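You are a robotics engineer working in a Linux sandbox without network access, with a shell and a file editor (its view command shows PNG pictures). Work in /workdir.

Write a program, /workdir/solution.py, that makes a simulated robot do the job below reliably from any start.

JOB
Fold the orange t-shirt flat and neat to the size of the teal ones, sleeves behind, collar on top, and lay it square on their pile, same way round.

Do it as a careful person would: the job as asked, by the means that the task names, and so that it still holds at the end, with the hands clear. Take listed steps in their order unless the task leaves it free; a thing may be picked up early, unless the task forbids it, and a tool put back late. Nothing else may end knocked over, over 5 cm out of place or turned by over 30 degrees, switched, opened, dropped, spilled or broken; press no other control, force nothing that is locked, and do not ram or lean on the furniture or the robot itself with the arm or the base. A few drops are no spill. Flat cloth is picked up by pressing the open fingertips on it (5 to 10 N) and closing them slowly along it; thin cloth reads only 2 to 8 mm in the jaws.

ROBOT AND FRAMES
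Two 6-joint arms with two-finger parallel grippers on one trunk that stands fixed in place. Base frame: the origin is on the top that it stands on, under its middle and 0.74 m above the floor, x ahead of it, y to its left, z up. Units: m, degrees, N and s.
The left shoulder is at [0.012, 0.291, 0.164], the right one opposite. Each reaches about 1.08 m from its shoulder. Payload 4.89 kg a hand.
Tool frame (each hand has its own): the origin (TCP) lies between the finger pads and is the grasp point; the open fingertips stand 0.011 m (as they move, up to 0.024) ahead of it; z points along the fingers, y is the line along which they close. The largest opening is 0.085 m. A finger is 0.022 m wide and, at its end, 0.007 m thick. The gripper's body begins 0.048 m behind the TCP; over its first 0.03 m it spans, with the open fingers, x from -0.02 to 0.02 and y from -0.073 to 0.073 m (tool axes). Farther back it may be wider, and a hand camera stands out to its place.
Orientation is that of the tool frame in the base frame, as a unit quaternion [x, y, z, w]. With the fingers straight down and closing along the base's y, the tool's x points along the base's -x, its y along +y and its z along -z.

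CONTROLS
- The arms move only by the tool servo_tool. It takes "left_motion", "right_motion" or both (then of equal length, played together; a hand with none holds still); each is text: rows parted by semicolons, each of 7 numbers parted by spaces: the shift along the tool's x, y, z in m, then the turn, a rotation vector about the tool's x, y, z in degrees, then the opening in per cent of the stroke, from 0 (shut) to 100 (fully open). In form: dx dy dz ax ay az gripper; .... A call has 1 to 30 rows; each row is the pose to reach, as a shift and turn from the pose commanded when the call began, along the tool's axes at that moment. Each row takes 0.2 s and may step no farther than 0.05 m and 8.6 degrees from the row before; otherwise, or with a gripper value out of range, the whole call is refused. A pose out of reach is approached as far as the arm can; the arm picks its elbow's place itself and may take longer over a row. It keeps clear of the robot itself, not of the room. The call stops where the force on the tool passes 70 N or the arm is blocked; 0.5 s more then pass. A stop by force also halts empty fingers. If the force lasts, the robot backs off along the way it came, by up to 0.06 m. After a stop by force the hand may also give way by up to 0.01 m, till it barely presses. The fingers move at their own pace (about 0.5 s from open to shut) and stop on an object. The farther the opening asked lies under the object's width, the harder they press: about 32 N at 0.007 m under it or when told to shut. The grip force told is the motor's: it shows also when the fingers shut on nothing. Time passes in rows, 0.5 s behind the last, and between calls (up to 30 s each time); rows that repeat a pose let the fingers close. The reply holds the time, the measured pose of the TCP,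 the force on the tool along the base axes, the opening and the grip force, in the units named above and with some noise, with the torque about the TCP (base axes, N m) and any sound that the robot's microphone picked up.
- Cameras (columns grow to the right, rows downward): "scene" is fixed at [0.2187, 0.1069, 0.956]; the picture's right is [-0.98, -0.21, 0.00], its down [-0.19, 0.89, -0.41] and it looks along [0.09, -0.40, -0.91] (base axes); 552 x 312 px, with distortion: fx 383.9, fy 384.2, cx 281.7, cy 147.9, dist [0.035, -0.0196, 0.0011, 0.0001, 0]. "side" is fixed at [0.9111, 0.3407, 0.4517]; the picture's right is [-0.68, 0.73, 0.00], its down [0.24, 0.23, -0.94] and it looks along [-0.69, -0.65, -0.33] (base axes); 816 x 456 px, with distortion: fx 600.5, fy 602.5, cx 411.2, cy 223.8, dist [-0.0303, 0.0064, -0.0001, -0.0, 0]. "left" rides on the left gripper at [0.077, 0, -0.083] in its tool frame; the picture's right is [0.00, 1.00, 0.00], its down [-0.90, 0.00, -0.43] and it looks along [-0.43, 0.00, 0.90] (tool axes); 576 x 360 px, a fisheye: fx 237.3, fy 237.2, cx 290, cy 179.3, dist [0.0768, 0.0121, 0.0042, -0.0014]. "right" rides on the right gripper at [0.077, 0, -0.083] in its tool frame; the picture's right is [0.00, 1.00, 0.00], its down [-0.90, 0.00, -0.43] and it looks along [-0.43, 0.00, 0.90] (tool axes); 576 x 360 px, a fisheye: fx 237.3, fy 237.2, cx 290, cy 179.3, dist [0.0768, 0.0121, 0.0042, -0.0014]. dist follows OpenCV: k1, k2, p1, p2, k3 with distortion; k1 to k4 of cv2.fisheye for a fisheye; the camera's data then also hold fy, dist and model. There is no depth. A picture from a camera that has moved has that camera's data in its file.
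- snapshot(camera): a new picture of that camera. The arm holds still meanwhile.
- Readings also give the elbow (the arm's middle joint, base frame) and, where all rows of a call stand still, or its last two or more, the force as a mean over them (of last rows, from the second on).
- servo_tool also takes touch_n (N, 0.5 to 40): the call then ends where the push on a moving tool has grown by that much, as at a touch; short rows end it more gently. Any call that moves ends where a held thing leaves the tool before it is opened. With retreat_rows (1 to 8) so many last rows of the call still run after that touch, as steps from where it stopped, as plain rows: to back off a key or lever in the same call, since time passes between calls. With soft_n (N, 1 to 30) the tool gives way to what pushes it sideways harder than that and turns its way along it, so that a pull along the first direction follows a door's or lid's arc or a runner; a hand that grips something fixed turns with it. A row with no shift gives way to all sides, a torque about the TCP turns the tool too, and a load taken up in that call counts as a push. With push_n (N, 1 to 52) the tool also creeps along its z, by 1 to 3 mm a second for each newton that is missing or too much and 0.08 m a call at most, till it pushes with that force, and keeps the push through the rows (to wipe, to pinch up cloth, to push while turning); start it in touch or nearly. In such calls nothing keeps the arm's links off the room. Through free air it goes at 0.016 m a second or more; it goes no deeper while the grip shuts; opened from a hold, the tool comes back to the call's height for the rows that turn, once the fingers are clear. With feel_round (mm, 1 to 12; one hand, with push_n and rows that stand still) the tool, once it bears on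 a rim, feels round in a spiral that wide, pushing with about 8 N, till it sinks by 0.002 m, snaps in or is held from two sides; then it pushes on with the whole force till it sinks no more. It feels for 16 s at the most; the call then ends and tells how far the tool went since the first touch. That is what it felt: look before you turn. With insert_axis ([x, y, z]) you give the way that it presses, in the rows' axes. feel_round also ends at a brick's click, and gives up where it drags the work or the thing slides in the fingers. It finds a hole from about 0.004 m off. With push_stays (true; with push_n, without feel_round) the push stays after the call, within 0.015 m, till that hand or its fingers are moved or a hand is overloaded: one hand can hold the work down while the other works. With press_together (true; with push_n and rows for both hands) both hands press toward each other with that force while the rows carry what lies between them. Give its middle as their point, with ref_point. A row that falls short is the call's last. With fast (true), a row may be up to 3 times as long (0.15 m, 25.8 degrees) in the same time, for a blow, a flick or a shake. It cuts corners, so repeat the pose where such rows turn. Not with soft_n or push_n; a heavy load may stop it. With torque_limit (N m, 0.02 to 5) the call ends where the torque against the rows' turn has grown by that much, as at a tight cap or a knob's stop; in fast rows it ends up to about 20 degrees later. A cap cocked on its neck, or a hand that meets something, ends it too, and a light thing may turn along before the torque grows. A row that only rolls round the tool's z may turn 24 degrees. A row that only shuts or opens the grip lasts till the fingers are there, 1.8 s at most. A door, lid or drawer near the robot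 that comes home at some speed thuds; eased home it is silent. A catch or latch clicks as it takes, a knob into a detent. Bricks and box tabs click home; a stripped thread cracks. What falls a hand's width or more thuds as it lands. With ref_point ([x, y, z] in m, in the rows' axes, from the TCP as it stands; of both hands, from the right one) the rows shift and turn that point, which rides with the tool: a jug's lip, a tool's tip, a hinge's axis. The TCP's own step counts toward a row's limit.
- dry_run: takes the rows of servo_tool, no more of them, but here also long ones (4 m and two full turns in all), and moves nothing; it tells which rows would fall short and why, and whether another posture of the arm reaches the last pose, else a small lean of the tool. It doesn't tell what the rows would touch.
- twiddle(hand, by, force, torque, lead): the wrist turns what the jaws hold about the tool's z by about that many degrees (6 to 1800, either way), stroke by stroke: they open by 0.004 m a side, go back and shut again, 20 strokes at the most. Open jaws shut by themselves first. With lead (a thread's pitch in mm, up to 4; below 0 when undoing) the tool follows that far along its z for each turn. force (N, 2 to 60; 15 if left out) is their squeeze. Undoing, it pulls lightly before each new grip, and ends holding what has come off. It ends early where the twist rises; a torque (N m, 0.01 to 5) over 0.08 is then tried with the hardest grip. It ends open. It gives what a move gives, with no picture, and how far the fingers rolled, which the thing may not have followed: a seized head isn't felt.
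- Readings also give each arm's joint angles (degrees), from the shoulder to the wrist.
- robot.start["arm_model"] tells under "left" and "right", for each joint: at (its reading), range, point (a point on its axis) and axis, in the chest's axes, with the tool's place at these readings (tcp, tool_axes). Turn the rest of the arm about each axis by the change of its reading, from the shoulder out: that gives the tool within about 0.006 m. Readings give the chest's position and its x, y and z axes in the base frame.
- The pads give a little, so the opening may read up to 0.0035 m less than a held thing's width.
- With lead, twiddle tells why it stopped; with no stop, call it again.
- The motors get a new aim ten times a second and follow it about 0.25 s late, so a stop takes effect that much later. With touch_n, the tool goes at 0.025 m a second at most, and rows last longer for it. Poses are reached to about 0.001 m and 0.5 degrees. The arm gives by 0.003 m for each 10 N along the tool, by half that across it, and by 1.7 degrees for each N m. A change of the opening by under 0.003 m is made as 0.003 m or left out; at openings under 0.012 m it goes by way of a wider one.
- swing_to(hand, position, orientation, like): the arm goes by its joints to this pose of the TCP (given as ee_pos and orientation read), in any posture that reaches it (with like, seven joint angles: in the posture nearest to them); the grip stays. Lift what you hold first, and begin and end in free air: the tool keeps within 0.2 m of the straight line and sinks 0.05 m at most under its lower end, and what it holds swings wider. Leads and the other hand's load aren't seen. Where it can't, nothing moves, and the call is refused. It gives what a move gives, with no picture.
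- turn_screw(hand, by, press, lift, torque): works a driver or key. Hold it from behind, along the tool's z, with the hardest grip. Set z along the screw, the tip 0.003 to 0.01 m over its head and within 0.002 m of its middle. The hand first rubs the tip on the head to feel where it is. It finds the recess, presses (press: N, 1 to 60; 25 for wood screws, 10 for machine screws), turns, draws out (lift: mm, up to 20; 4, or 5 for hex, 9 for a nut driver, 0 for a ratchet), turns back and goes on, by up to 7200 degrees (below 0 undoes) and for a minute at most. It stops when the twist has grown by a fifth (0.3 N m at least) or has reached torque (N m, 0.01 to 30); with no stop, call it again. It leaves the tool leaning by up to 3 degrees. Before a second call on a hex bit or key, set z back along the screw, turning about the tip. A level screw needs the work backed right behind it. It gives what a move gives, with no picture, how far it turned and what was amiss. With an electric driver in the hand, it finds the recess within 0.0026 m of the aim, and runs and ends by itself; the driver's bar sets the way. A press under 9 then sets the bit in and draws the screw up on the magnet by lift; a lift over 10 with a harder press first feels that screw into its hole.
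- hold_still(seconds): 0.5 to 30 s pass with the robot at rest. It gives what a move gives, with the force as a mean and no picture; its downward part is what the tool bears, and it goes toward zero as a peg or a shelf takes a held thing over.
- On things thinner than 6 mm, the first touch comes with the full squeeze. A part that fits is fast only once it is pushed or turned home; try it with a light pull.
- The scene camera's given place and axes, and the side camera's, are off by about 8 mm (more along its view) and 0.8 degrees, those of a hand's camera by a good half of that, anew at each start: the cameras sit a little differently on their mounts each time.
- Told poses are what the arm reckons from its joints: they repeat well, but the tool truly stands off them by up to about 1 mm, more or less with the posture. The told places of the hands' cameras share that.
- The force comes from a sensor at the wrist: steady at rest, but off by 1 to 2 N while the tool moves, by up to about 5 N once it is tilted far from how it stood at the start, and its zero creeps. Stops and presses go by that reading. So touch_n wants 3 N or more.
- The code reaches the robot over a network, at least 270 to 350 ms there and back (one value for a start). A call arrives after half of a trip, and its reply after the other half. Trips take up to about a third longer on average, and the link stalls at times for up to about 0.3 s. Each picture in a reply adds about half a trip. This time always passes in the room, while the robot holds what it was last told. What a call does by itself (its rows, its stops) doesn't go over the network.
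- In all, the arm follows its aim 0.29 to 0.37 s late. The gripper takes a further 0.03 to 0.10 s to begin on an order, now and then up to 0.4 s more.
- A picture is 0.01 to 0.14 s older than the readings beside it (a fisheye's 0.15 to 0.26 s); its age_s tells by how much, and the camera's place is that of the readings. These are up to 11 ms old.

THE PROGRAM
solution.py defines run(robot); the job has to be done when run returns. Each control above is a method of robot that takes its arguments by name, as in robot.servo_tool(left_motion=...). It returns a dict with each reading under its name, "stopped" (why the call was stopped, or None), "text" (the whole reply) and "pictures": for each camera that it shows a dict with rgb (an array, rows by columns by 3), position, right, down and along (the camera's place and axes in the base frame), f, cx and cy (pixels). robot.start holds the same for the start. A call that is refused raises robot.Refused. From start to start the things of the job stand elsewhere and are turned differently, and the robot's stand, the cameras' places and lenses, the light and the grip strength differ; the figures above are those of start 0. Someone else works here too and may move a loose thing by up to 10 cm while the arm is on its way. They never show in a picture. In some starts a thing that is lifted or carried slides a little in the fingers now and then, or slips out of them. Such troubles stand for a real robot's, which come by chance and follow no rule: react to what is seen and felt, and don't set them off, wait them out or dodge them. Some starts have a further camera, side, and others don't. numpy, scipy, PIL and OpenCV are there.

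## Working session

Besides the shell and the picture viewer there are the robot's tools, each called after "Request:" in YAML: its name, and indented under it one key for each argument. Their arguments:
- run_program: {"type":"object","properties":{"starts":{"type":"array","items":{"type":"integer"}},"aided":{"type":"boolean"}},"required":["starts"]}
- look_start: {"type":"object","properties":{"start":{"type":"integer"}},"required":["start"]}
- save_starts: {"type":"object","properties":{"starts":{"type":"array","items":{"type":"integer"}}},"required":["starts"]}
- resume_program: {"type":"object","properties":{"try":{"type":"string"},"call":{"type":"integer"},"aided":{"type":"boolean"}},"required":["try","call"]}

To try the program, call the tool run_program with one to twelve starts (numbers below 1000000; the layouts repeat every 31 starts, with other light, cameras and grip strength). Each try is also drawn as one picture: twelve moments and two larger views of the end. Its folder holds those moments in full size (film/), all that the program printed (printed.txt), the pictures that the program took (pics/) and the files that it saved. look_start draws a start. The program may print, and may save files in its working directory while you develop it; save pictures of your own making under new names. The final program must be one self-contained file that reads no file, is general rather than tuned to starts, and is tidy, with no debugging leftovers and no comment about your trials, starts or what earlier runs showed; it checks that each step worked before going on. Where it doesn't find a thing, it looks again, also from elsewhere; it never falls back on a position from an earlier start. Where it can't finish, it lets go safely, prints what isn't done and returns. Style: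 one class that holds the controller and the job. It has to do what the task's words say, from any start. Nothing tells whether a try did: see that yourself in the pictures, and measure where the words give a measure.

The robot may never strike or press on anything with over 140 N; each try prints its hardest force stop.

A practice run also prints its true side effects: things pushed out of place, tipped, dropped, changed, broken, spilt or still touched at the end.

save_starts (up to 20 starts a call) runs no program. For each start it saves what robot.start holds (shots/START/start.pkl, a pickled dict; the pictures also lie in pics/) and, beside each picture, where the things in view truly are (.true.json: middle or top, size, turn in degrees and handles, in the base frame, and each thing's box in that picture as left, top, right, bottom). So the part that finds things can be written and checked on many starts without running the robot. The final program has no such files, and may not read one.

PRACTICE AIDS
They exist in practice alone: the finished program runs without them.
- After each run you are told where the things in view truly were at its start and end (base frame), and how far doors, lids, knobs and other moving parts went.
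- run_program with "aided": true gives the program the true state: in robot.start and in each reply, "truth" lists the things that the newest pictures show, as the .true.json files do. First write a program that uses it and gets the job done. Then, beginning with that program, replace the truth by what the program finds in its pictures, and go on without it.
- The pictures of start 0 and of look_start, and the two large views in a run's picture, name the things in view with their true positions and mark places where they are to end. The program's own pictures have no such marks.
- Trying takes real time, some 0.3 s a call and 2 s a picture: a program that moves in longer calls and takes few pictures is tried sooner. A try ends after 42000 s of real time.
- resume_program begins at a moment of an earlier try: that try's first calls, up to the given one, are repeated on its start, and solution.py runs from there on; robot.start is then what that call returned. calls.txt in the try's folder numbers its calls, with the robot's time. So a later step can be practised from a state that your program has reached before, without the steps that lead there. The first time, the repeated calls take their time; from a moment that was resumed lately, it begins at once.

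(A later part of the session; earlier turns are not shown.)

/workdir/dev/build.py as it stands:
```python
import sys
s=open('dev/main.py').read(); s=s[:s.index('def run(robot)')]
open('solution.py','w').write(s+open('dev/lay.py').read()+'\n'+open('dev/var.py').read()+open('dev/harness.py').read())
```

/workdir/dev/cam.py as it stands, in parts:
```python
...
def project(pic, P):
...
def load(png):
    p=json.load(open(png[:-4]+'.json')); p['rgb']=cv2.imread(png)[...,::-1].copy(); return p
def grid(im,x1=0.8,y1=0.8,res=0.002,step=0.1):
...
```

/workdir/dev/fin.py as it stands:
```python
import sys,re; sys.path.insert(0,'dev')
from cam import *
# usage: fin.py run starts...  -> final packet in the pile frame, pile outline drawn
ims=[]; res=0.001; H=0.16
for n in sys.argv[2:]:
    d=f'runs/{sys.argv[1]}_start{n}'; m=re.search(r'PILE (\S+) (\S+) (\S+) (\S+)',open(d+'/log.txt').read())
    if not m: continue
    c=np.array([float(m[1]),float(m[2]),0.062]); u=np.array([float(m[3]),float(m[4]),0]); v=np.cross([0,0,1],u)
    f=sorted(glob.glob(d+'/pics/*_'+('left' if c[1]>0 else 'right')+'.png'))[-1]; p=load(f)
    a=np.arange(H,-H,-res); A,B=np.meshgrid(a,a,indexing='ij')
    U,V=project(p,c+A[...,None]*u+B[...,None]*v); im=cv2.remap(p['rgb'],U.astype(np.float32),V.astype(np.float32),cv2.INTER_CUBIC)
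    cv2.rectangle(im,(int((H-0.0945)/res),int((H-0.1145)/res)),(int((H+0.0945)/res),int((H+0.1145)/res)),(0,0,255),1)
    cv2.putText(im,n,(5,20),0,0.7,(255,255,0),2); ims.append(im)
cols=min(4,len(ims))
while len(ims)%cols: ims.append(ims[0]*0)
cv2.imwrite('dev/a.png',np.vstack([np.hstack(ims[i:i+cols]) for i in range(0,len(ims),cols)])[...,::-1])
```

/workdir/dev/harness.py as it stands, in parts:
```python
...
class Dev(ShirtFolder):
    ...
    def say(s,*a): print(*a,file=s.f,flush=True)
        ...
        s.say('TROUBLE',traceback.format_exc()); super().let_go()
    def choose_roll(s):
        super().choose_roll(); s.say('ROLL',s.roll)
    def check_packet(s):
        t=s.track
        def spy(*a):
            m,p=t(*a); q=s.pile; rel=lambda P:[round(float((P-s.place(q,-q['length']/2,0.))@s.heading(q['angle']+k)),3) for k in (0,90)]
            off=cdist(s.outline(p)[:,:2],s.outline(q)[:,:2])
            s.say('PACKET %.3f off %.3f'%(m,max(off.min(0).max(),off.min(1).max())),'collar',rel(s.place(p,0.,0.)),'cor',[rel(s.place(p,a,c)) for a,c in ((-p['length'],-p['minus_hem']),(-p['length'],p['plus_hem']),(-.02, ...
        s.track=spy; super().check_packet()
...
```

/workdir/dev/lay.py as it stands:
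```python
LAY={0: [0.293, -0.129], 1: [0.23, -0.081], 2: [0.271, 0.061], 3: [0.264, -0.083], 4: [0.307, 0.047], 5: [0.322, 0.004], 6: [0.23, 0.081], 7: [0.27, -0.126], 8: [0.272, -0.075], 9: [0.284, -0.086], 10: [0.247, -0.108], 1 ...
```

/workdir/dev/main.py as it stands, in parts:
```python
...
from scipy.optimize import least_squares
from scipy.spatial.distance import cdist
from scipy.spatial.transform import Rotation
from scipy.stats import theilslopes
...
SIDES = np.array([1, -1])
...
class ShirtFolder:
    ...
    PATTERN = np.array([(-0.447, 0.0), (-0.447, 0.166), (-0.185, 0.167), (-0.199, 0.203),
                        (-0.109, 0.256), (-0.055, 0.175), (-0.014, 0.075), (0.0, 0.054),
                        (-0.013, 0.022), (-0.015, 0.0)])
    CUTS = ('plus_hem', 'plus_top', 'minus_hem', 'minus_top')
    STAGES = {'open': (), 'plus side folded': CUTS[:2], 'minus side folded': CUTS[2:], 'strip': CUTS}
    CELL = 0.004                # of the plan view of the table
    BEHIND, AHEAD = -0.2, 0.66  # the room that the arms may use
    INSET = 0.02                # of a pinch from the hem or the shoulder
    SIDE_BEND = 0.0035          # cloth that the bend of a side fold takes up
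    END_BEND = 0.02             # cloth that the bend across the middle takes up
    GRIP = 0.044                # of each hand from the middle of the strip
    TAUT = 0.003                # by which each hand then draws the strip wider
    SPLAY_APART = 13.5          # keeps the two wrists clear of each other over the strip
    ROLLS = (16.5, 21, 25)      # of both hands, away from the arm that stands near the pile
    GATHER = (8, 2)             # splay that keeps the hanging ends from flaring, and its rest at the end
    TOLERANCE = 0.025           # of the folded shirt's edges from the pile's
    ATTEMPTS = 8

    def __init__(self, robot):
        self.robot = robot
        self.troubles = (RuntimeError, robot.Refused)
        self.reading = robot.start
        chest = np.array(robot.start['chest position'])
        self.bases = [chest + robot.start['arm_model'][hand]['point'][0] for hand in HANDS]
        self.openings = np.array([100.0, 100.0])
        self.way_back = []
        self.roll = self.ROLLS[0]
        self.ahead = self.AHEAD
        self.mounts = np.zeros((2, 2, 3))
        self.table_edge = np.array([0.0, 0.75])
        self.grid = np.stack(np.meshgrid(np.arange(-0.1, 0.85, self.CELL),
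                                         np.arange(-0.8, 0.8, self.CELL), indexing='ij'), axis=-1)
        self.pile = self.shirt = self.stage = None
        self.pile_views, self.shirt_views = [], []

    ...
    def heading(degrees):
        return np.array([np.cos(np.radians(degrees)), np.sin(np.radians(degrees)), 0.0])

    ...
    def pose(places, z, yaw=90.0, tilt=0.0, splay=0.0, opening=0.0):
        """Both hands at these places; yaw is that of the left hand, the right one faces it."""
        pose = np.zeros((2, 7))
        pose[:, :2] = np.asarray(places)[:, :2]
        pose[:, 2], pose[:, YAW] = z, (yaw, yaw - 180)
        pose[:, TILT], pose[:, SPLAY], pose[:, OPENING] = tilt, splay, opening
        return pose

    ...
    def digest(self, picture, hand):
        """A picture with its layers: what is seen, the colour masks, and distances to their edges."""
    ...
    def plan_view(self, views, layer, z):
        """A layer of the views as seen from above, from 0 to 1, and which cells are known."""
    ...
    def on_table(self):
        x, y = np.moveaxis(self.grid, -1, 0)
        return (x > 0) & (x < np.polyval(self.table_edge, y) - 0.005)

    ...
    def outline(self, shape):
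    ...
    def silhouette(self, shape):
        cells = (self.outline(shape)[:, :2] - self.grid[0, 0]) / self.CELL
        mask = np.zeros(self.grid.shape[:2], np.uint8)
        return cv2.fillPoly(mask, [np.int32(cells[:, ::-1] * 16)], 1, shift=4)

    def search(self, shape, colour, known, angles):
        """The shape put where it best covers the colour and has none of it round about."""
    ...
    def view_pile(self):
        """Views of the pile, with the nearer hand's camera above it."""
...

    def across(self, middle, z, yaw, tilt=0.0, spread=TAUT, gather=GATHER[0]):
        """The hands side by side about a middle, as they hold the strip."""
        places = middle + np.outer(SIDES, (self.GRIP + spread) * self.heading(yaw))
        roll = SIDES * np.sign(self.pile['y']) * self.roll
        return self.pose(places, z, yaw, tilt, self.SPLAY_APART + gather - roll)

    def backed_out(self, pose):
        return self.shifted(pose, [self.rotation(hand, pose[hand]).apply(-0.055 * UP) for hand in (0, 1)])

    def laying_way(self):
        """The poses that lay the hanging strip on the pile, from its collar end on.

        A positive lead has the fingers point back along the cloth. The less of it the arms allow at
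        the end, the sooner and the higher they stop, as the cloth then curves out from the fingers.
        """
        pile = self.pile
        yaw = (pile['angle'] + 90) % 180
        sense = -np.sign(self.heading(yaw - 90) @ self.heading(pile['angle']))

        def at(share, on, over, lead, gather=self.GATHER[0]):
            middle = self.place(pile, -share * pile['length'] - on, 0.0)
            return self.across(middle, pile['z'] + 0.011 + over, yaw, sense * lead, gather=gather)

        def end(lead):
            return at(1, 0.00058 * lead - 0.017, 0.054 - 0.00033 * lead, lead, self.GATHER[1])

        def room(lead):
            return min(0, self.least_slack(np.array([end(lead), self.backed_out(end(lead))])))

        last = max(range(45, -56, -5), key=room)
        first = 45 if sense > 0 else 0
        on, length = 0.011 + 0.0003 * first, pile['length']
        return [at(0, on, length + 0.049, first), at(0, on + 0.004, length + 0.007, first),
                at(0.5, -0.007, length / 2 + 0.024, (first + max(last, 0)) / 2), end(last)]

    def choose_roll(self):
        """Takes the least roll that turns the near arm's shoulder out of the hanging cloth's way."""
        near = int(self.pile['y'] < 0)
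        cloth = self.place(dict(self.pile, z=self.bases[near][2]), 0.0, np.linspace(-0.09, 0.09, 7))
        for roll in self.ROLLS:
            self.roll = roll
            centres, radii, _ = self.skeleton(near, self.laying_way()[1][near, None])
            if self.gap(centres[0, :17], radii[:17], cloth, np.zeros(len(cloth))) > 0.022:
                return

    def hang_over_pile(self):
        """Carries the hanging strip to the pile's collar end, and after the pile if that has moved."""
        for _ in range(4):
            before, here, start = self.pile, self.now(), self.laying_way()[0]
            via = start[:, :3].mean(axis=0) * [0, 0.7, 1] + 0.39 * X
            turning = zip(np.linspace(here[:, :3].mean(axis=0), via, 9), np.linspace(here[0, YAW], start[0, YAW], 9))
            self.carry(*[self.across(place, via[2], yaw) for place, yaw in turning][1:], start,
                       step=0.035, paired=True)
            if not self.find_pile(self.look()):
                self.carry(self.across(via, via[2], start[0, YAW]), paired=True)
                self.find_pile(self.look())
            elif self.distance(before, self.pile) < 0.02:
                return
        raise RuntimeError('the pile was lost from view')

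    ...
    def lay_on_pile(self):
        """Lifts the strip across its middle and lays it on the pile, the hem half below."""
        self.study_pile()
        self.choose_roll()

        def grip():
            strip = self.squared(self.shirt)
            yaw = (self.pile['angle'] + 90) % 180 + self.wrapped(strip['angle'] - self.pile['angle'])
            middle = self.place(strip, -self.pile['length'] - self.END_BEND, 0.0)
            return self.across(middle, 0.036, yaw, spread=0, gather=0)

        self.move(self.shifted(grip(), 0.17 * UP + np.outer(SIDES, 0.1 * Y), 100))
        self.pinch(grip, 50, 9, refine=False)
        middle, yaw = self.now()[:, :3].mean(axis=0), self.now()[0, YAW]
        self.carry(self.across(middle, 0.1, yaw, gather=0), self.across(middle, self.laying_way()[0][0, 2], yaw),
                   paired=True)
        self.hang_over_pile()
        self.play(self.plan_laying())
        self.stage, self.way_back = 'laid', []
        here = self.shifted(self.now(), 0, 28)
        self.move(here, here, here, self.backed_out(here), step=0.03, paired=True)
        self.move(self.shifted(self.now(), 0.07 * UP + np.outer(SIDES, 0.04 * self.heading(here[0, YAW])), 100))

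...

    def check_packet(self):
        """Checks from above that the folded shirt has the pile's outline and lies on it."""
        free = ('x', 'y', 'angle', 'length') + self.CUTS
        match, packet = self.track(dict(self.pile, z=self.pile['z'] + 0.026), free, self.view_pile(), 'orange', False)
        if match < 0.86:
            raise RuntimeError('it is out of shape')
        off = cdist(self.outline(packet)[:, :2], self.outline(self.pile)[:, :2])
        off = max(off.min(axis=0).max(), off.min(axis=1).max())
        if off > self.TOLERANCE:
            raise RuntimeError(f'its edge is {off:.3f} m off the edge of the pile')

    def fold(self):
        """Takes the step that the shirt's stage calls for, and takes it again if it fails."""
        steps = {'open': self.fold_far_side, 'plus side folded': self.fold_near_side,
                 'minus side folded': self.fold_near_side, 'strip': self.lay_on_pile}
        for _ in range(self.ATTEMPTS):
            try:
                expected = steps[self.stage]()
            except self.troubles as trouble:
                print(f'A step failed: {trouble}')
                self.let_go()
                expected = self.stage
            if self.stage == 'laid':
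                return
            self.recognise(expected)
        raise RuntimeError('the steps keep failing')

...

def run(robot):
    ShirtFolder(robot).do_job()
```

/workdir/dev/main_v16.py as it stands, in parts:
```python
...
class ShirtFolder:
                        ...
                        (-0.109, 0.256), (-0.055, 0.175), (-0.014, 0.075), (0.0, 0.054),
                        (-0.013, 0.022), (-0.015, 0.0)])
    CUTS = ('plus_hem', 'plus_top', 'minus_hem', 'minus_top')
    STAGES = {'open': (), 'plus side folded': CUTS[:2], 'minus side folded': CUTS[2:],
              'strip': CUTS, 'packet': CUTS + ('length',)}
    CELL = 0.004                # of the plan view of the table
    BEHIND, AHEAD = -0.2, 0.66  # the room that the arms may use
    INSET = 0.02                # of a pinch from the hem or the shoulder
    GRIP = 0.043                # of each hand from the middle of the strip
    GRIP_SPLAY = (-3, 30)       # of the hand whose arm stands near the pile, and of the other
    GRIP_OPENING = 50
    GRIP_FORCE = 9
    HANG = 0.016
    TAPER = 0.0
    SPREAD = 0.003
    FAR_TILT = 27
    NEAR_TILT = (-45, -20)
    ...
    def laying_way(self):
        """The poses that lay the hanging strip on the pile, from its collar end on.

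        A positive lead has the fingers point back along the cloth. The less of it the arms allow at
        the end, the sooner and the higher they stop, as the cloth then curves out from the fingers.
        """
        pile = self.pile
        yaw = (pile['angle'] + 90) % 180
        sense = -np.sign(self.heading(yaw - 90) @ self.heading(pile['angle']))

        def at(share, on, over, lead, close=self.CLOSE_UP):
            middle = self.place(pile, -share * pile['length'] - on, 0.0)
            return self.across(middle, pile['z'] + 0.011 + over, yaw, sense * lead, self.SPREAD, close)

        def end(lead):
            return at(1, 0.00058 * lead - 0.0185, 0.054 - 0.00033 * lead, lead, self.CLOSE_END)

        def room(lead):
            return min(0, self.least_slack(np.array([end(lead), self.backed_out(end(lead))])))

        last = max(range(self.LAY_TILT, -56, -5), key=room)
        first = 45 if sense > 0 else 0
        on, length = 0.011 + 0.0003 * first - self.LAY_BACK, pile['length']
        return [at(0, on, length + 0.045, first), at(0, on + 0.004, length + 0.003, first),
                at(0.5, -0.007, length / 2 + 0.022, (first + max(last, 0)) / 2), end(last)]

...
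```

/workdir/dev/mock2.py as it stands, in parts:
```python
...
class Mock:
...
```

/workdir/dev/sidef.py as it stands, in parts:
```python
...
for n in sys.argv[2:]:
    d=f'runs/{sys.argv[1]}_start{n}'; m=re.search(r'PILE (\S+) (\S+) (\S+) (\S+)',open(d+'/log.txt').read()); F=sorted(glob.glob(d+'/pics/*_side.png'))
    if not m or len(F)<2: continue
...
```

Request:
run_program:
  starts: [31000,32166,33309,34455,35593,36752,37888,39033,40194,41339,42480,43630]
  aided: true

```text
start 31000: the program ran to its end; ended at 117 s after 50 calls; force stops 0; side effects: none; picture: runs/017_start31000/film.png
truly, at the start (base frame, m): orange t-shirt middle [0.293, -0.129, 0.002], its own corners (two of the hem, then the upper outer ends) [[0.388, 0.14, 0.002], [0.068, 0.047, 0.002], [0.083, -0.309, 0.003], [0.567, -0.168, 0.003]], the middle of its top edge [0.349, -0.324, 0.002], 100% lying open
truly, at the end (base frame, m): orange t-shirt middle [0.29, 0.317, 0.054], its own corners (two of the hem, then the upper outer ends) [[0.21, 0.26, 0.048], [0.193, 0.338, 0.05], [0.247, 0.266, 0.056], [0.228, 0.327, 0.047]], the middle of its top edge [0.181, 0.303, 0.043], 29% lying open; folded teal t-shirt middle [0.276, 0.313, 0.031], turned 104.0 degrees; folded teal t-shirt middle [0.274, 0.315, 0.01], turned 101.0 degrees
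The shirt lies folded on the pile.

start 32166: the program ran to its end; ended at 98 s after 51 calls; force stops 0; side effects: none; picture: runs/017_start32166/film.png
truly, at the start (base frame, m): orange t-shirt middle [0.234, -0.113, 0.002], its own corners (two of the hem, then the upper outer ends) [[0.414, 0.108, 0.002], [0.082, 0.128, 0.002], [-0.025, -0.212, 0.003], [0.478, -0.243, 0.003]], the middle of its top edge [0.221, -0.315, 0.002], 100% lying open
truly, at the end (base frame, m): orange t-shirt middle [0.285, 0.319, 0.056], its own corners (two of the hem, then the upper outer ends) [[0.203, 0.278, 0.048], [0.2, 0.356, 0.053], [0.226, 0.286, 0.063], [0.221, 0.337, 0.054]], the middle of its top edge [0.178, 0.325, 0.043], 30% lying open; folded teal t-shirt middle [0.269, 0.324, 0.031], turned 91.0 degrees; folded teal t-shirt middle [0.27, 0.333, 0.01], turned 88.0 degrees
Not done: the shirt does not lie neatly on the pile, as its edge is 0.027 m off the edge of the pile.

start 33309: the program ran to its end; ended at 112 s after 50 calls; force stops 0; side effects: none; picture: runs/017_start33309/film.png
truly, at the start (base frame, m): orange t-shirt middle [0.317, -0.014, 0.002], its own corners (two of the hem, then the upper outer ends) [[0.513, 0.193, 0.002], [0.183, 0.237, 0.002], [0.052, -0.094, 0.003], [0.552, -0.161, 0.003]], the middle of its top edge [0.29, -0.215, 0.002], 100% lying open; folded teal t-shirt middle [0.305, 0.378, 0.031], turned 108.0 degrees; folded teal t-shirt middle [0.303, 0.383, 0.01], turned 106.0 degrees
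truly, at the end (base frame, m): orange t-shirt middle [0.318, 0.385, 0.057], its own corners (two of the hem, then the upper outer ends) [[0.246, 0.292, 0.047], [0.24, 0.39, 0.044], [0.253, 0.338, 0.058], [0.279, 0.366, 0.051]], the middle of its top edge [0.212, 0.35, 0.043], 28% lying open; folded teal t-shirt middle [0.305, 0.378, 0.031], turned 108.0 degrees; folded teal t-shirt middle [0.303, 0.383, 0.01], turned 106.0 degrees
The shirt lies folded on the pile.

start 34455: the program ran to its end; ended at 119 s after 51 calls; force stops 0; side effects: none; picture: runs/017_start34455/film.png
truly, at the start (base frame, m): orange t-shirt middle [0.319, -0.108, 0.002], its own corners (two of the hem, then the upper outer ends) [[0.499, 0.113, 0.002], [0.166, 0.133, 0.002], [0.06, -0.208, 0.003], [0.564, -0.237, 0.003]], the middle of its top edge [0.307, -0.311, 0.002], 100% lying open; folded teal t-shirt middle [0.289, 0.316, 0.031], turned 62.0 degrees
truly, at the end (base frame, m): orange t-shirt middle [0.301, 0.309, 0.057], its own corners (two of the hem, then the upper outer ends) [[0.204, 0.311, 0.054], [0.265, 0.382, 0.057], [0.234, 0.316, 0.065], [0.26, 0.358, 0.055]], the middle of its top edge [0.207, 0.375, 0.043], 30% lying open; folded teal t-shirt middle [0.289, 0.316, 0.031], turned 62.0 degrees; folded teal t-shirt middle [0.296, 0.318, 0.01], turned 59.0 degrees
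The shirt lies folded on the pile.

start 35593: the program ran to its end; ended at 104 s after 53 calls; force stops 0; side effects: none; picture: runs/017_start35593/film.png
truly, at the start (base frame, m): orange t-shirt middle [0.322, 0.004, 0.002], its own corners (two of the hem, then the upper outer ends) [[0.497, 0.229, 0.002], [0.164, 0.242, 0.002], [0.065, -0.1, 0.002], [0.568, -0.118, 0.002]], the middle of its top edge [0.314, -0.199, 0.002], 100% lying open; folded teal t-shirt middle [0.303, 0.432, 0.031], turned 77.0 degrees; folded teal t-shirt middle [0.307, 0.442, 0.01], turned 74.0 degrees
truly, at the end (base frame, m): orange t-shirt middle [0.318, 0.43, 0.057], its own corners (two of the hem, then the upper outer ends) [[0.219, 0.398, 0.045], [0.253, 0.49, 0.051], [0.256, 0.41, 0.072], [0.272, 0.459, 0.047]], the middle of its top edge [0.208, 0.47, 0.043], 29% lying open; folded teal t-shirt middle [0.304, 0.432, 0.031], turned 77.0 degrees; folded teal t-shirt middle [0.307, 0.442, 0.01], turned 74.0 degrees
The shirt lies folded on the pile.

start 36752: the program ran to its end; ended at 107 s after 50 calls; force stops 0; side effects: none; picture: runs/017_start36752/film.png
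truly, at the start (base frame, m): orange t-shirt middle [0.236, -0.086, 0.002], its own corners (two of the hem, then the upper outer ends) [[0.439, 0.114, 0.002], [0.111, 0.17, 0.002], [-0.032, -0.157, 0.003], [0.465, -0.241, 0.003]], the middle of its top edge [0.202, -0.286, 0.002], 100% lying open; folded teal t-shirt middle [0.307, 0.355, 0.031], turned 69.0 degrees; folded teal t-shirt middle [0.312, 0.359, 0.01], turned 67.0 degrees
truly, at the end (base frame, m): orange t-shirt middle [0.319, 0.349, 0.055], its own corners (two of the hem, then the upper outer ends) [[0.229, 0.354, 0.051], [0.273, 0.408, 0.053], [0.253, 0.341, 0.065], [0.277, 0.385, 0.057]], the middle of its top edge [0.213, 0.395, 0.043], 31% lying open; folded teal t-shirt middle [0.307, 0.355, 0.031], turned 69.0 degrees; folded teal t-shirt middle [0.312, 0.359, 0.01], turned 67.0 degrees
The shirt lies folded on the pile.

start 37888: the program ran to its end; ended at 108 s after 50 calls; force stops 0; side effects: none; picture: runs/017_start37888/film.png
truly, at the start (base frame, m): orange t-shirt middle [0.23, 0.081, 0.002], its own corners (two of the hem, then the upper outer ends) [[0.077, -0.16, 0.002], [0.409, -0.14, 0.002], [0.475, 0.21, 0.003], [-0.029, 0.181, 0.003]], the middle of its top edge [0.218, 0.284, 0.002], 100% lying open; folded teal t-shirt middle [0.282, -0.329, 0.031], turned -75.0 degrees
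truly, at the end (base frame, m): orange t-shirt middle [0.259, -0.333, 0.055], its own corners (two of the hem, then the upper outer ends) [[0.311, -0.261, 0.047], [0.341, -0.32, 0.049], [0.296, -0.293, 0.049], [0.328, -0.357, 0.057]], the middle of its top edge [0.379, -0.311, 0.043], 29% lying open; folded teal t-shirt middle [0.282, -0.329, 0.031], turned -75.0 degrees; folded teal t-shirt middle [0.284, -0.331, 0.01], turned -78.0 degrees
The shirt lies folded on the pile.

start 39033: the program ran to its end; ended at 106 s after 50 calls; force stops 0; side effects: none; picture: runs/017_start39033/film.png
truly, at the start (base frame, m): orange t-shirt middle [0.307, 0.047, 0.002], its own corners (two of the hem, then the upper outer ends) [[0.147, -0.189, 0.002], [0.48, -0.18, 0.002], [0.556, 0.169, 0.003], [0.051, 0.155, 0.003]], the middle of its top edge [0.301, 0.25, 0.002], 100% lying open; folded teal t-shirt middle [0.309, -0.362, 0.031], turned -110.0 degrees; folded teal t-shirt middle [0.304, -0.366, 0.01], turned -113.0 degrees
truly, at the end (base frame, m): orange t-shirt middle [0.294, -0.356, 0.056], its own corners (two of the hem, then the upper outer ends) [[0.39, -0.327, 0.046], [0.357, -0.404, 0.053], [0.33, -0.335, 0.056], [0.361, -0.393, 0.06]], the middle of its top edge [0.406, -0.407, 0.043], 31% lying open; folded teal t-shirt middle [0.309, -0.362, 0.031], turned -110.0 degrees; folded teal t-shirt middle [0.304, -0.366, 0.01], turned -113.0 degrees
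The shirt lies folded on the pile.

start 40194: the program ran to its end; ended at 113 s after 53 calls; force stops 0; side effects: none; picture: runs/017_start40194/film.png
truly, at the start (base frame, m): orange t-shirt middle [0.296, 0.041, 0.002], its own corners (two of the hem, then the upper outer ends) [[0.455, 0.278, 0.002], [0.123, 0.267, 0.002], [0.048, -0.082, 0.003], [0.552, -0.066, 0.003]], the middle of its top edge [0.303, -0.162, 0.002], 100% lying open; folded teal t-shirt middle [0.396, 0.45, 0.031], turned 109.0 degrees; folded teal t-shirt middle [0.394, 0.456, 0.01], turned 107.0 degrees
truly, at the end (base frame, m): orange t-shirt middle [0.41, 0.453, 0.056], its own corners (two of the hem, then the upper outer ends) [[0.356, 0.405, 0.051], [0.331, 0.464, 0.048], [0.367, 0.391, 0.061], [0.354, 0.456, 0.056]], the middle of its top edge [0.295, 0.42, 0.043], 30% lying open; folded teal t-shirt middle [0.396, 0.45, 0.031], turned 109.0 degrees; folded teal t-shirt middle [0.394, 0.456, 0.01], turned 107.0 degrees
The shirt lies folded on the pile.

start 41339: the program ran to its end; ended at 109 s after 50 calls; force stops 0; side effects: none; picture: runs/017_start41339/film.png
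truly, at the start (base frame, m): orange t-shirt middle [0.237, -0.069, 0.002], its own corners (two of the hem, then the upper outer ends) [[0.429, 0.142, 0.002], [0.099, 0.18, 0.002], [-0.027, -0.154, 0.003], [0.475, -0.212, 0.003]], the middle of its top edge [0.214, -0.271, 0.002], 100% lying open; folded teal t-shirt middle [0.348, 0.378, 0.031], turned 116.0 degrees; folded teal t-shirt middle [0.346, 0.389, 0.01], turned 114.0 degrees
truly, at the end (base frame, m): orange t-shirt middle [0.358, 0.381, 0.055], its own corners (two of the hem, then the upper outer ends) [[0.304, 0.313, 0.045], [0.269, 0.377, 0.048], [0.312, 0.325, 0.061], [0.311, 0.366, 0.056]], the middle of its top edge [0.247, 0.338, 0.043], 31% lying open; folded teal t-shirt middle [0.348, 0.378, 0.031], turned 116.0 degrees; folded teal t-shirt middle [0.346, 0.389, 0.01], turned 114.0 degrees
The shirt lies folded on the pile.

start 42480: the program ran to its end; ended at 112 s after 50 calls; force stops 0; side effects: none; picture: runs/017_start42480/film.png
truly, at the start (base frame, m): orange t-shirt middle [0.247, -0.108, 0.002], its own corners (two of the hem, then the upper outer ends) [[0.435, 0.107, 0.002], [0.103, 0.138, 0.002], [-0.014, -0.199, 0.003], [0.488, -0.245, 0.003]], the middle of its top edge [0.229, -0.31, 0.002], 100% lying open; folded teal t-shirt middle [0.372, 0.305, 0.031], turned 112.0 degrees; folded teal t-shirt middle [0.37, 0.312, 0.01], turned 109.0 degrees
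truly, at the end (base frame, m): orange t-shirt middle [0.385, 0.312, 0.057], its own corners (two of the hem, then the upper outer ends) [[0.331, 0.224, 0.043], [0.313, 0.316, 0.057], [0.327, 0.258, 0.056], [0.333, 0.309, 0.055]], the middle of its top edge [0.28, 0.266, 0.043], 30% lying open; folded teal t-shirt middle [0.372, 0.305, 0.031], turned 112.0 degrees; folded teal t-shirt middle [0.37, 0.312, 0.01], turned 109.0 degrees
The shirt lies folded on the pile.

start 43630: the program ran to its end; ended at 104 s after 51 calls; force stops 0; side effects: none; picture: runs/017_start43630/film.png
truly, at the start (base frame, m): orange t-shirt middle [0.248, -0.065, 0.002], its own corners (two of the hem, then the upper outer ends) [[0.386, 0.184, 0.002], [0.055, 0.145, 0.002], [0.011, -0.208, 0.003], [0.512, -0.149, 0.003]], the middle of its top edge [0.271, -0.266, 0.002], 100% lying open; folded teal t-shirt middle [0.406, 0.34, 0.031], turned 76.0 degrees; folded teal t-shirt middle [0.411, 0.35, 0.01], turned 73.0 degrees
truly, at the end (base frame, m): orange t-shirt middle [0.42, 0.336, 0.056], its own corners (two of the hem, then the upper outer ends) [[0.303, 0.283, 0.043], [0.361, 0.388, 0.052], [0.355, 0.325, 0.053], [0.395, 0.385, 0.059]], the middle of its top edge [0.316, 0.372, 0.043], 29% lying open; folded teal t-shirt middle [0.406, 0.34, 0.031], turned 76.0 degrees; folded teal t-shirt middle [0.411, 0.35, 0.01], turned 73.0 degrees
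Not done: the shirt does not lie neatly on the pile, as it is out of shape.
```

```bash
cd /workdir; S="31000 32166 33309 34455 35593 36752 37888 39033 40194 41339 42480 43630"; python3 dev/st.py 017 $S | sed 's/far flap.*| hem/hem/'; python3 dev/fin.py 017 $S; for n in $S; do grep -hE "^ROLL|^PACKET" runs/017_start$n/log.txt | tr '\n' ' '; echo; done
```

```text
31000 hem w 173 flaps n/f  53  70 top  87  81 sleeve n/f 141 150 z  24 | fold u -117 -112 v -90  88 top v -101 105 neck  95 -13 W 178 206 hemsep  79 z 0.077
32166 hem w 180 flaps n/f  67  69 top  87  89 sleeve n/f 145 151 z  21 | fold u -116 -112 v -85  99 top v -99 113 neck  91  -3 W 184 212 hemsep  78 z 0.079
33309 hem w 176 flaps n/f  67  66 top  83  80 sleeve n/f 123 152 z  24 | fold u -114 -114 v -90  78 top v -113  89 neck  97  -2 W 168 202 hemsep  95 z 0.078
34455 hem w 180 flaps n/f  57  68 top  86  90 sleeve n/f 140 147 z  25 | fold u -120 -104 v -82  97 top v -107  95 neck 100 -14 W 179 202 hemsep  91 z 0.079
35593 hem w 184 flaps n/f  63  67 top  94  80 sleeve n/f 139 147 z  23 | fold u -122 -100 v -85  93 top v -111  81 neck 102 -15 W 178 192 hemsep  97 z 0.082
36752 hem w 178 flaps n/f  57  68 top  96  89 sleeve n/f 143 142 z  23 | fold u -121 -108 v -87  95 top v -102 101 neck 102  -4 W 182 203 hemsep  66 z 0.075
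37888 hem w 183 flaps n/f  62  67 top  89  54 sleeve n/f 116 130 z  24 | fold u -123 -127 v -84  80 top v -79  92 neck  98  -8 W 164 171 hemsep  65 z 0.077
39033 hem w 176 flaps n/f  53  68 top  87  54 sleeve n/f 137 121 z  24 | fold u -114 -118 v -83  86 top v -96 100 neck 107  -9 W 169 196 hemsep  84 z 0.082
40194 hem w 176 flaps n/f  64  67 top  86  89 sleeve n/f 141 136 z  21 | fold u -108 -112 v -83  85 top v -100 103 neck 105  -5 W 168 203 hemsep  64 z 0.078
41339 hem w 180 flaps n/f  66  68 top  77  90 sleeve n/f 125 148 z  23 | fold u -112 -106 v -89  92 top v -102 101 neck 108  -8 W 181 203 hemsep  73 z 0.079
42480 hem w 181 flaps n/f  76  53 top  88  80 sleeve n/f 146 147 z  26 | fold u -121 -115 v -83  78 top v -105  99 neck 100   2 W 161 204 hemsep  92 z 0.084
43630 hem w 173 flaps n/f  53  70 top  86  89 sleeve n/f 133 151 z  23 | fold u -112 -111 v -88  87 top v -108  88 neck  95  -9 W 175 196 hemsep 116 z 0.08
ROLL 25 PACKET 0.957 off 0.017 collar [0.105, -0.016] cor [[-0.12, -0.088], [-0.115, 0.087], [0.083, -0.107], [0.089, 0.112]] 
ROLL 25 PACKET 0.954 off 0.027 collar [0.101, -0.013] cor [[-0.115, -0.083], [-0.115, 0.099], [0.08, -0.106], [0.081, 0.122]] 
ROLL 25 PACKET 0.956 off 0.018 collar [0.107, -0.008] cor [[-0.117, -0.086], [-0.116, 0.084], [0.086, -0.113], [0.088, 0.106]] 
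ROLL 25 PACKET 0.962 off 0.021 collar [0.111, -0.017] cor [[-0.12, -0.084], [-0.112, 0.099], [0.087, -0.116], [0.096, 0.11]] 
ROLL 25 PACKET 0.965 off 0.019 collar [0.111, -0.019] cor [[-0.126, -0.087], [-0.11, 0.094], [0.083, -0.113], [0.102, 0.105]] 
ROLL 21 PACKET 0.971 off 0.017 collar [0.112, -0.007] cor [[-0.121, -0.088], [-0.115, 0.098], [0.089, -0.112], [0.096, 0.11]] 
ROLL 16.5 PACKET 0.951 off 0.020 collar [0.112, 0.0] cor [[-0.132, -0.085], [-0.131, 0.089], [0.092, -0.096], [0.092, 0.105]] 
ROLL 16.5 PACKET 0.952 off 0.016 collar [0.116, -0.002] cor [[-0.126, -0.092], [-0.126, 0.086], [0.096, -0.1], [0.097, 0.11]] 
ROLL 16.5 PACKET 0.965 off 0.021 collar [0.118, -0.007] cor [[-0.114, -0.085], [-0.118, 0.087], [0.1, -0.108], [0.094, 0.117]] 
ROLL 16.5 PACKET 0.964 off 0.018 collar [0.118, -0.009] cor [[-0.116, -0.085], [-0.113, 0.095], [0.097, -0.111], [0.1, 0.111]] 
ROLL 25 PACKET 0.953 off 0.022 collar [0.111, -0.004] cor [[-0.121, -0.089], [-0.124, 0.081], [0.093, -0.115], [0.089, 0.119]] 
ROLL 25 PACKET 0.805 off 0.020 collar [0.107, -0.013] cor [[-0.116, -0.084], [-0.108, 0.097], [0.082, -0.115], [0.092, 0.11]] 
```

View /workdir/dev/a.png

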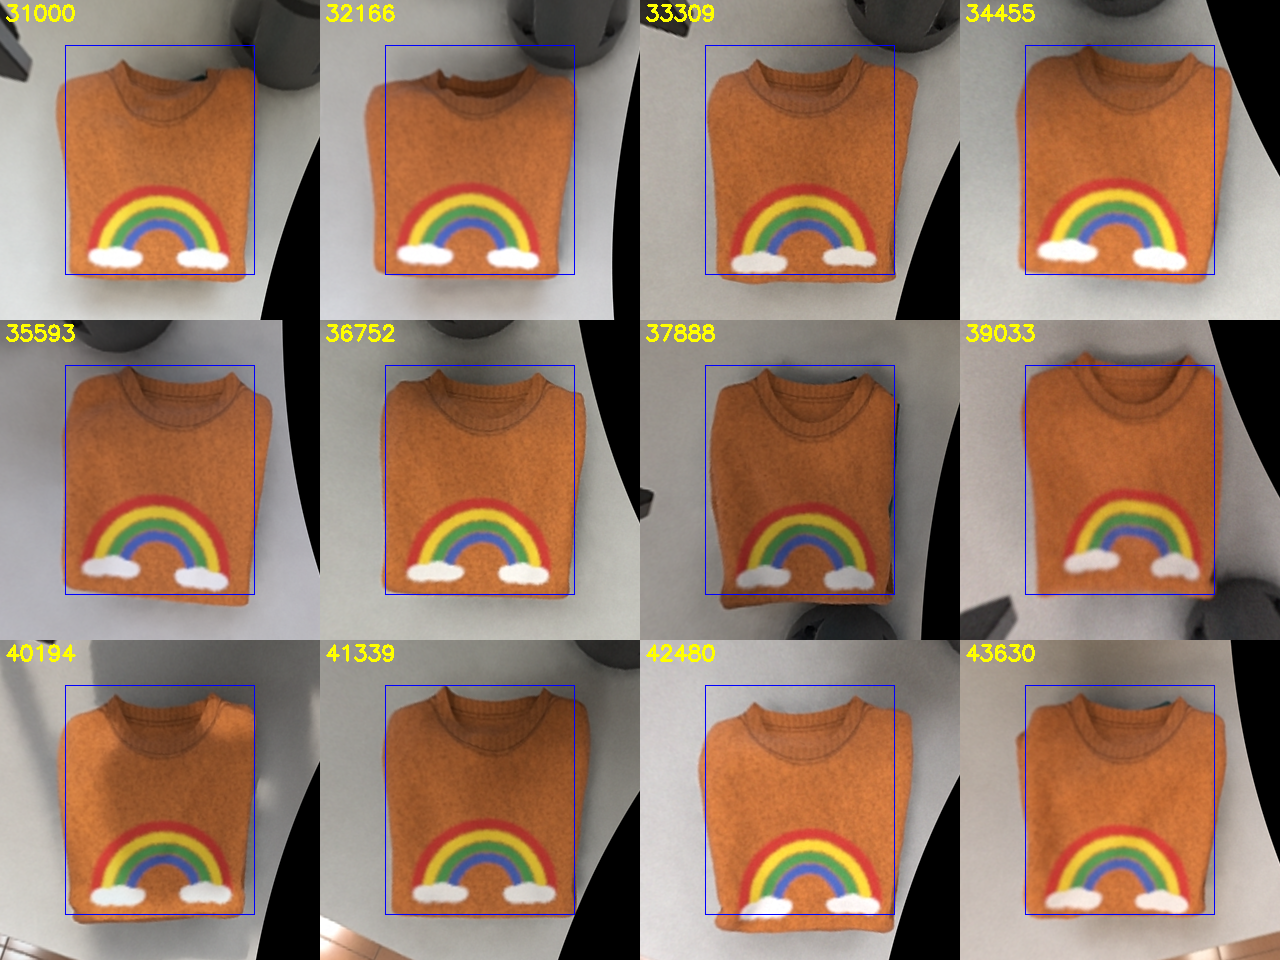

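```bash
cd /workdir; cat > dev/piles.py <<'E'
PILES={0:(0.276,0.313,104),1:(0.366,0.353,64),2:(0.275,-0.342,-61),3:(0.386,0.345,83),4:(0.309,-0.362,-110),5:(0.303,0.432,77),6:(0.282,-0.329,-75),7:(0.424,0.332,106),8:(0.284,0.284,88),9:(0.329,0.274,114),10:(0.372,0.305,112),11:(0.346,0.378,79),12:(0.356,0.303,80),13:(0.406,0.34,76),14:(0.289,0.316,62),15:(0.305,0.378,108),16:(0.348,0.378,116),17:(0.307,0.355,69),18:(0.396,0.45,109),19:(0.269,0.324,91)}
E
cat > dev/meas.py <<'E'
import sys,re,os; sys.path.insert(0,'dev')
from cam import *
from piles import PILES
from scipy.ndimage import label,binary_fill_holes
# meas.py RUN : packet outline (mm) in the true pile frame, from the last picture above it; sheet in dev/a.png
ims=[]; res=0.001; H=0.16; A_=[]
D=sorted(glob.glob(f'runs/{sys.argv[1]}_start*'),key=lambda d:int(d.split('start')[1]))
for d in D:
    n=int(d.split('start')[1]); x,y,yaw=PILES[n%31]; a=np.radians(yaw+90); u=np.array([np.cos(a),np.sin(a),0]); v=np.cross([0,0,1],u); c=np.array([x,y,0.061])
    p=load(sorted(glob.glob(d+'/pics/*_'+('left' if y>0 else 'right')+'.png'))[-1])
    g=np.arange(H,-H,-res); A,B=np.meshgrid(g,g,indexing='ij'); P=c+A[...,None]*u+B[...,None]*v; P[...,2]=np.interp(A,[-0.1,0.06,0.11],[0.063,0.06,0.047])
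    U,V=project(p,P); im=cv2.remap(p['rgb'],U.astype(np.float32),V.astype(np.float32),cv2.INTER_CUBIC)
    f=cv2.GaussianBlur(im.astype(np.float32),(0,0),1)+2; f/=f.sum(-1,keepdims=True); w=f[...,0]-f[...,2]; rim=np.median(np.r_[w[:15].ravel(),w[:,:15].ravel()]); core=np.median(w[90:150,120:200])
    m=(w>rim+0.42*(core-rim))|((f[...,1]>0.42)&(f[...,2]<0.25)); m[200:250,95:225]=1
    m|=(im.min(-1)>1.12*np.median(im[265:300,40:280].min(-1)))&(np.abs(B)<0.075)&(A<-0.07)&(A>-0.108)
    m=cv2.morphologyEx(m.astype(np.uint8),cv2.MORPH_OPEN,np.ones((3,3))); L=label(m)[0]; m=binary_fill_holes(L==L[150,160])
    pts=np.c_[A[m],B[m]]*1000; hull=cv2.convexHull(pts.astype(np.float32)); (cu,cv_),(l,w_),an=cv2.minAreaRect(hull)
    if abs((an+90)%180-90)>45: l,w_,an=w_,l,an-90
    an=(an+90)%180-90; W=lambda a0:np.ptp(pts[np.abs(pts[:,0]-a0)<3,1])
    row=[pts[:,0].min(),pts[:,0].max(),pts[:,1].min(),pts[:,1].max(),l,w_,an,W(-65),W(0),W(60),100*m.sum()/(l*w_)]
    t=open(d+'/log.txt').read() if os.path.exists(d+'/log.txt') else ''; va=re.search(r'variant \d+ (.*)',t); R=re.search(r'RESULT \S+ top (\S+).*neck \[(\S+), (\S+)\]',t); ro=re.search(r'ROLL (\S+)',t)
    print('%6d L%-2d u %4.0f %3.0f v %4.0f %3.0f size %3.0fx%3.0f an %2.0f W %3.0f %3.0f %3.0f fill %2.0f'%(n,n%31,*row),*(['z%.0f neck %.0f %.0f'%tuple(1000*float(k) for k in R.groups())] if R else []),ro[1] if ro else '',re.sub("[{}' ]",'',va[1]) if va else ''); A_.append(row)
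    im=np.uint8(np.clip(im*(205/np.percentile(im[90:150,120:200,0],50)),0,255))
    cv2.rectangle(im,(int((H-0.0945)/res),int((H-0.1145)/res)),(int((H+0.0945)/res),int((H+0.1145)/res)),(0,0,255),1)
    cv2.putText(im,str(n),(22,32),0,0.55,(255,255,0),2); ims.append(im[15:-15,20:-20])
print('mean',np.round(np.mean(A_,0)))
cols=min(4,len(ims))
while len(ims)%cols: ims.append(ims[0]*0)
cv2.imwrite('dev/a.png',np.vstack([np.hstack(ims[i:i+cols]) for i in range(0,len(ims),cols)])[...,::-1])
E
python3 dev/meas.py 016; python3 dev/meas.py 017
```

```text
  3100 L0  u -123 100 v  -98  96 size 223x194 an  0 W 172 186 192 fill 87 z83 neck 86 0  CLOSE_UP:5,PAT:1
  3322 L5  u -118 111 v  -96 103 size 227x198 an -3 W 173 187 197 fill 85 z78 neck 98 -1  CLOSE_UP:5,CLOSE_END:5,PAT:1
  3542 L8  u -116 114 v -103  98 size 230x201 an  0 W 178 187 199 fill 88 z83 neck 96 -8  CLOSE_UP:8,PAT:1
  3765 L14 u -119 101 v  -97  99 size 220x196 an  0 W 179 190 186 fill 89 z83 neck 96 0  CLOSE_UP:8,CLOSE_END:4
  3969 L1  u -116 115 v -110 106 size 229x216 an -1 W 184 200 212 fill 86 z79 neck 96 -5  CLOSE_UP:5,GRIP:0.05
  4188 L3  u -116 108 v  -93 103 size 224x196 an  0 W 171 187 195 fill 88 z77 neck 98 -2  CLOSE_UP:8,GRIP:0.05,PAT:1
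  4409 L7  u -109 120 v -101 105 size 227x207 an  1 W 176 191 203 fill 88 z77 neck 104 -4  CLOSE_UP:11,GRIP:0.05
  4628 L9  u -113 115 v -100  99 size 228x199 an  0 W 174 185 196 fill 87 z77 neck 102 -8  CLOSE_UP:8,GRIP:0.056
  4847 L11 u -122 108 v  -99  98 size 229x197 an -1 W 178 190 196 fill 89 z76 neck 98 -11  CLOSE_UP:12,GRIP:0.056
  5065 L12 u -117 107 v -105 107 size 222x212 an  1 W 179 196 212 fill 81 z82 neck 97 -2  CLOSE_UP:3
  5272 L2  u -116 125 v -100  93 size 241x193 an  0 W 175 179 189 fill 89 z84 neck 108 -8  CLOSE_UP:5
  5491 L4  u -124 118 v  -92  99 size 237x190 an  2 W 171 186 183 fill 89 z80 neck 107 10  CLOSE_UP:8
mean [-117.  112. -100.  100.  228.  200.    0.  176.  189.  197.   87.]
 31000 L0  u -121 109 v -100 104 size 228x203 an -3 W 176 189 201 fill 86 z77 neck 95 -13 25 
 32166 L19 u -119 104 v  -96 116 size 223x212 an  0 W 184 201 209 fill 86 z79 neck 91 -3 25 
 33309 L15 u -123 114 v -119  93 size 236x212 an  0 W 177 194 207 fill 84 z78 neck 97 -2 25 
 34455 L14 u -122 123 v -111 104 size 238x213 an -5 W 195 204 213 fill 90 z79 neck 100 -14 25 
 35593 L5  u -126 121 v -112  98 size 240x208 an -5 W 190 199 207 fill 89 z82 neck 102 -15 25 
 36752 L17 u -118 118 v -105 100 size 232x206 an -2 W 187 197 205 fill 90 z75 neck 102 -4 21 
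 37888 L6  u -127 113 v  -98  90 size 241x187 an -2 W 170 183 184 fill 88 z77 neck 98 -8 16.5 
 39033 L4  u -119 131 v -104 100 size 247x204 an -1 W 180 190 202 fill 88 z82 neck 107 -9 16.5 
 40194 L18 u -122 114 v  -96 103 size 232x201 an  2 W 177 192 196 fill 88 z78 neck 105 -5 16.5 
 41339 L16 u -117 121 v -110  98 size 237x208 an -1 W 182 196 207 fill 89 z79 neck 108 -8 16.5 
 42480 L10 u -132 110 v -113 102 size 241x215 an  1 W 186 207 209 fill 85 z84 neck 100 2 25 ROLLS:(25,)
 43630 L13 u -117 111 v -106 104 size 228x210 an  0 W 181 198 208 fill 86 z80 neck 95 -9 25 ROLLS:(25,)
mean [-122.  116. -106.  101.  235.  207.   -1.  182.  196.  204.   87.]
```

```bash
cd /workdir; python3 - <<'E'
s=open('dev/main.py').read()
def rep(a,b):
    global s
    assert s.count(a)==1,(s.count(a),a)
    s=s.replace(a,b)
i=s.index("    SPLAY_APART"); j=s.index("    TOLERANCE")
s=s[:i]+'''    SPLAYS = (-3, 30)           # of the hand whose arm stands near the pile, and of the other
    GATHER = (8, 14)            # more splay of these hands, which keeps the hanging ends from flaring
    REST = 0.25
    FIRST = 45
'''+s[j:]
rep("    SIDE_BEND = 0.0035 ","    SIDE_BEND = 0.0    ")
rep("    END_BEND = 0.02  ","    END_BEND = 0.017 ")
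rep("GRIP = 0.044","GRIP = 0.043")
rep("        self.roll = self.ROLLS[0]\n","")
i=s.index("    def across("); j=s.index("    def backed_out")
s=s[:i]+'''    def across(self, middle, z, yaw, tilt=0.0, spread=TAUT, gather=1.0):
        """The hands side by side about a middle, as they hold the strip.

        Their wrists lean apart, and both away from the arm that stands near the pile, which turns
        that arm's shoulder out of the way of the hanging cloth.
        """
        places = middle + np.outer(SIDES, (self.GRIP + spread) * self.heading(yaw))
        splays = self.SPLAYS + gather * np.array(self.GATHER)
        return self.pose(places, z, yaw, tilt, splays if self.pile['y'] > 0 else splays[::-1])

'''+s[j:]
rep("lead, gather=self.GATHER[0]):","lead, gather=1.0):")
rep("0.00058 * lead - 0.017, 0.054 - 0.00033 * lead, lead, self.GATHER[1])","0.00054 * lead - 0.0185, 0.054 - 0.00033 * lead, lead, self.REST)")
rep("first = 45 if sense > 0 else 0","first = self.FIRST if sense > 0 else 0")
rep("length + 0.049, first), at(0, on + 0.004, length + 0.007, first)","length + 0.046, first), at(0, on + 0.004, length + 0.004, first)")
rep("length / 2 + 0.024","length / 2 + 0.022")
i=s.index("    def choose_roll("); j=s.index("    def hang_over_pile")
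s=s[:i]+s[j:]
rep("        self.choose_roll()\n","")
open('dev/main.py','w').write(s)
h=open('dev/harness.py').read()
h=h.replace('''    def choose_roll(s):
        super().choose_roll(); s.say('ROLL',s.roll)
''','')
open('dev/harness.py','w').write(h)
E
cat > dev/var.py <<'E'
VAR={0:dict(GATHER=(4,16),SIDE_BEND=0.002),19:dict(GATHER=(0,18)),14:dict(GATHER=(6,16)),5:dict(GATHER=(4,14),SIDE_BEND=-0.002),1:dict(GATHER=(11,11)),3:dict(SIDE_BEND=0.002,FIRST=15),11:dict(SIDE_BEND=-0.002),12:dict(GATHER=(10,18),SIDE_BEND=0.002),13:dict(GRIP=0.04,SPLAYS=(-2,31)),8:dict(GATHER=(6,14),REST=0.6),2:dict(GATHER=(7,7)),6:dict(GATHER=(5,9),SIDE_BEND=-0.002)}
E
python3 dev/build.py; timeout 300 python3 dev/mock2.py 0 6; python3 - <<'E'
import sys; sys.path.insert(0,'dev')
from mock2 import *
from cam import load
import glob,re,ast
d='runs/017_start43630'; F_=sorted(glob.glob(d+'/pics/*_left.png')+glob.glob(d+'/pics/*_right.png'))[-4:-2]; ims=[]
m=Mock(13); f=ShirtFolder(m); f.unhidden=lambda v:np.ones(v['rgb'].shape[:2],bool)
for k,q in enumerate(F_):
    v=f.digest(load(q),k); im=v['rgb'].copy(); im[cv2.morphologyEx(v['orange'],cv2.MORPH_GRADIENT,np.ones((2,2)))>0]=(0,0,255); ims.append(im)
cv2.imwrite('dev/a.png',np.hstack(ims)[...,::-1])
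print([k+31*(2000+41*i) for i,k in enumerate([0,19,14,5,1,3,11,12,13,8,2,6])])
E
```

```text
  lay [[[45, 5], [45, 44]], [[45, 5], [45, 44]], [[45, -1], [45, 34]]] The shirt lies folded on the pile.
0 ok t 66 calls 25 snaps 22 cpu 6
  lay [[[0, 44], [0, 5]], [[16, 42], [16, 4]], [[45, 34], [45, -1]]] The shirt lies folded on the pile.
6 ok t 66 calls 25 snaps 22 cpu 7
[62000, 63290, 64556, 65818, 67085, 68358, 69637, 70909, 72181, 73447, 74712, 75987]
```

View /workdir/dev/a.png

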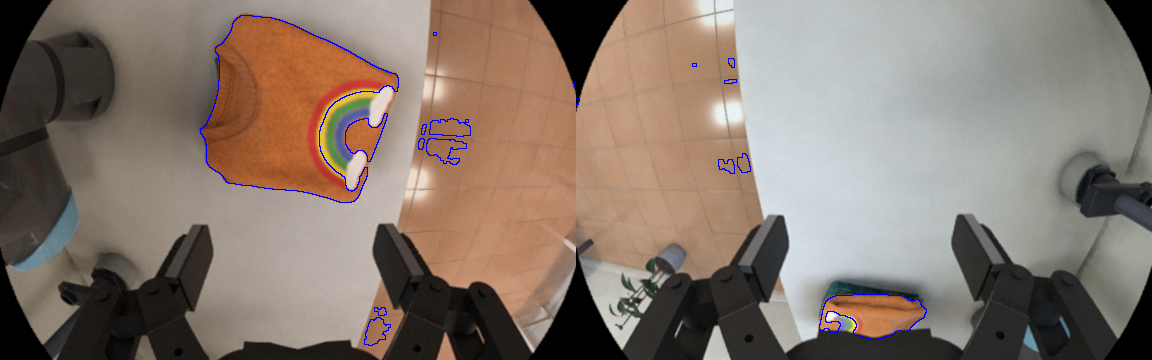

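```bash
cd /workdir; python3 - <<'E'
s=open('dev/main.py').read()
i=s.index("    def check_packet("); j=s.index("    def fold(self)")
s=s[:i]+'''    def packet_overhang(self):
        """How far the orange reaches past the pile at its collar, its fold and its two sides."""
        pile = self.pile
        cover, known = self.plan_view(self.view_pile(), 'orange', pile['z'] + 0.032)
        parts = label((cover > 0.5) & known & self.on_table())[0]
        cells = self.grid[np.isin(parts, parts[(self.silhouette(pile) > 0) & (parts > 0)])]
        if not len(cells):
            raise RuntimeError('it is not seen there')
        ways = np.array([self.heading(pile['angle'] + turn)[:2] for turn in (0, 180, 90, 270)]).T
        return (cells @ ways).max(axis=0) - (self.outline(pile)[:, :2] @ ways).max(axis=0)

    def check_packet(self):
        """Checks from above that the folded shirt has the pile's size and lies within its edges."""
        overhang = self.packet_overhang()
        for what, off in (('an edge', overhang), ('its size', overhang.reshape(2, 2).sum(axis=1))):
            if np.abs(off).max() > self.TOLERANCE:
                raise RuntimeError(f'{what} is off by {np.abs(off).max():.3f} m')

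'''+s[j:]
s=s.replace("from scipy.spatial.distance import cdist\n","")
open('dev/main.py','w').write(s)
h=open('dev/harness.py').read()
i=h.index("    def check_packet(s):"); j=h.index("def run(robot)")
h=h[:i]+'''    def packet_overhang(s):
        o=super().packet_overhang(); s.say('OVERHANG',np.round(1000*o)); return o
'''+h[j:]
open('dev/harness.py','w').write(h)
E
python3 dev/build.py; timeout 300 python3 dev/mock2.py 0 6
```

```text
  lay [[[45, 5], [45, 44]], [[45, 5], [45, 44]], [[45, -1], [45, 34]]] The shirt lies folded on the pile.
0 ok t 66 calls 25 snaps 22 cpu 6
  lay [[[0, 44], [0, 5]], [[16, 42], [16, 4]], [[45, 34], [45, -1]]] The shirt lies folded on the pile.
6 ok t 66 calls 25 snaps 22 cpu 7
```

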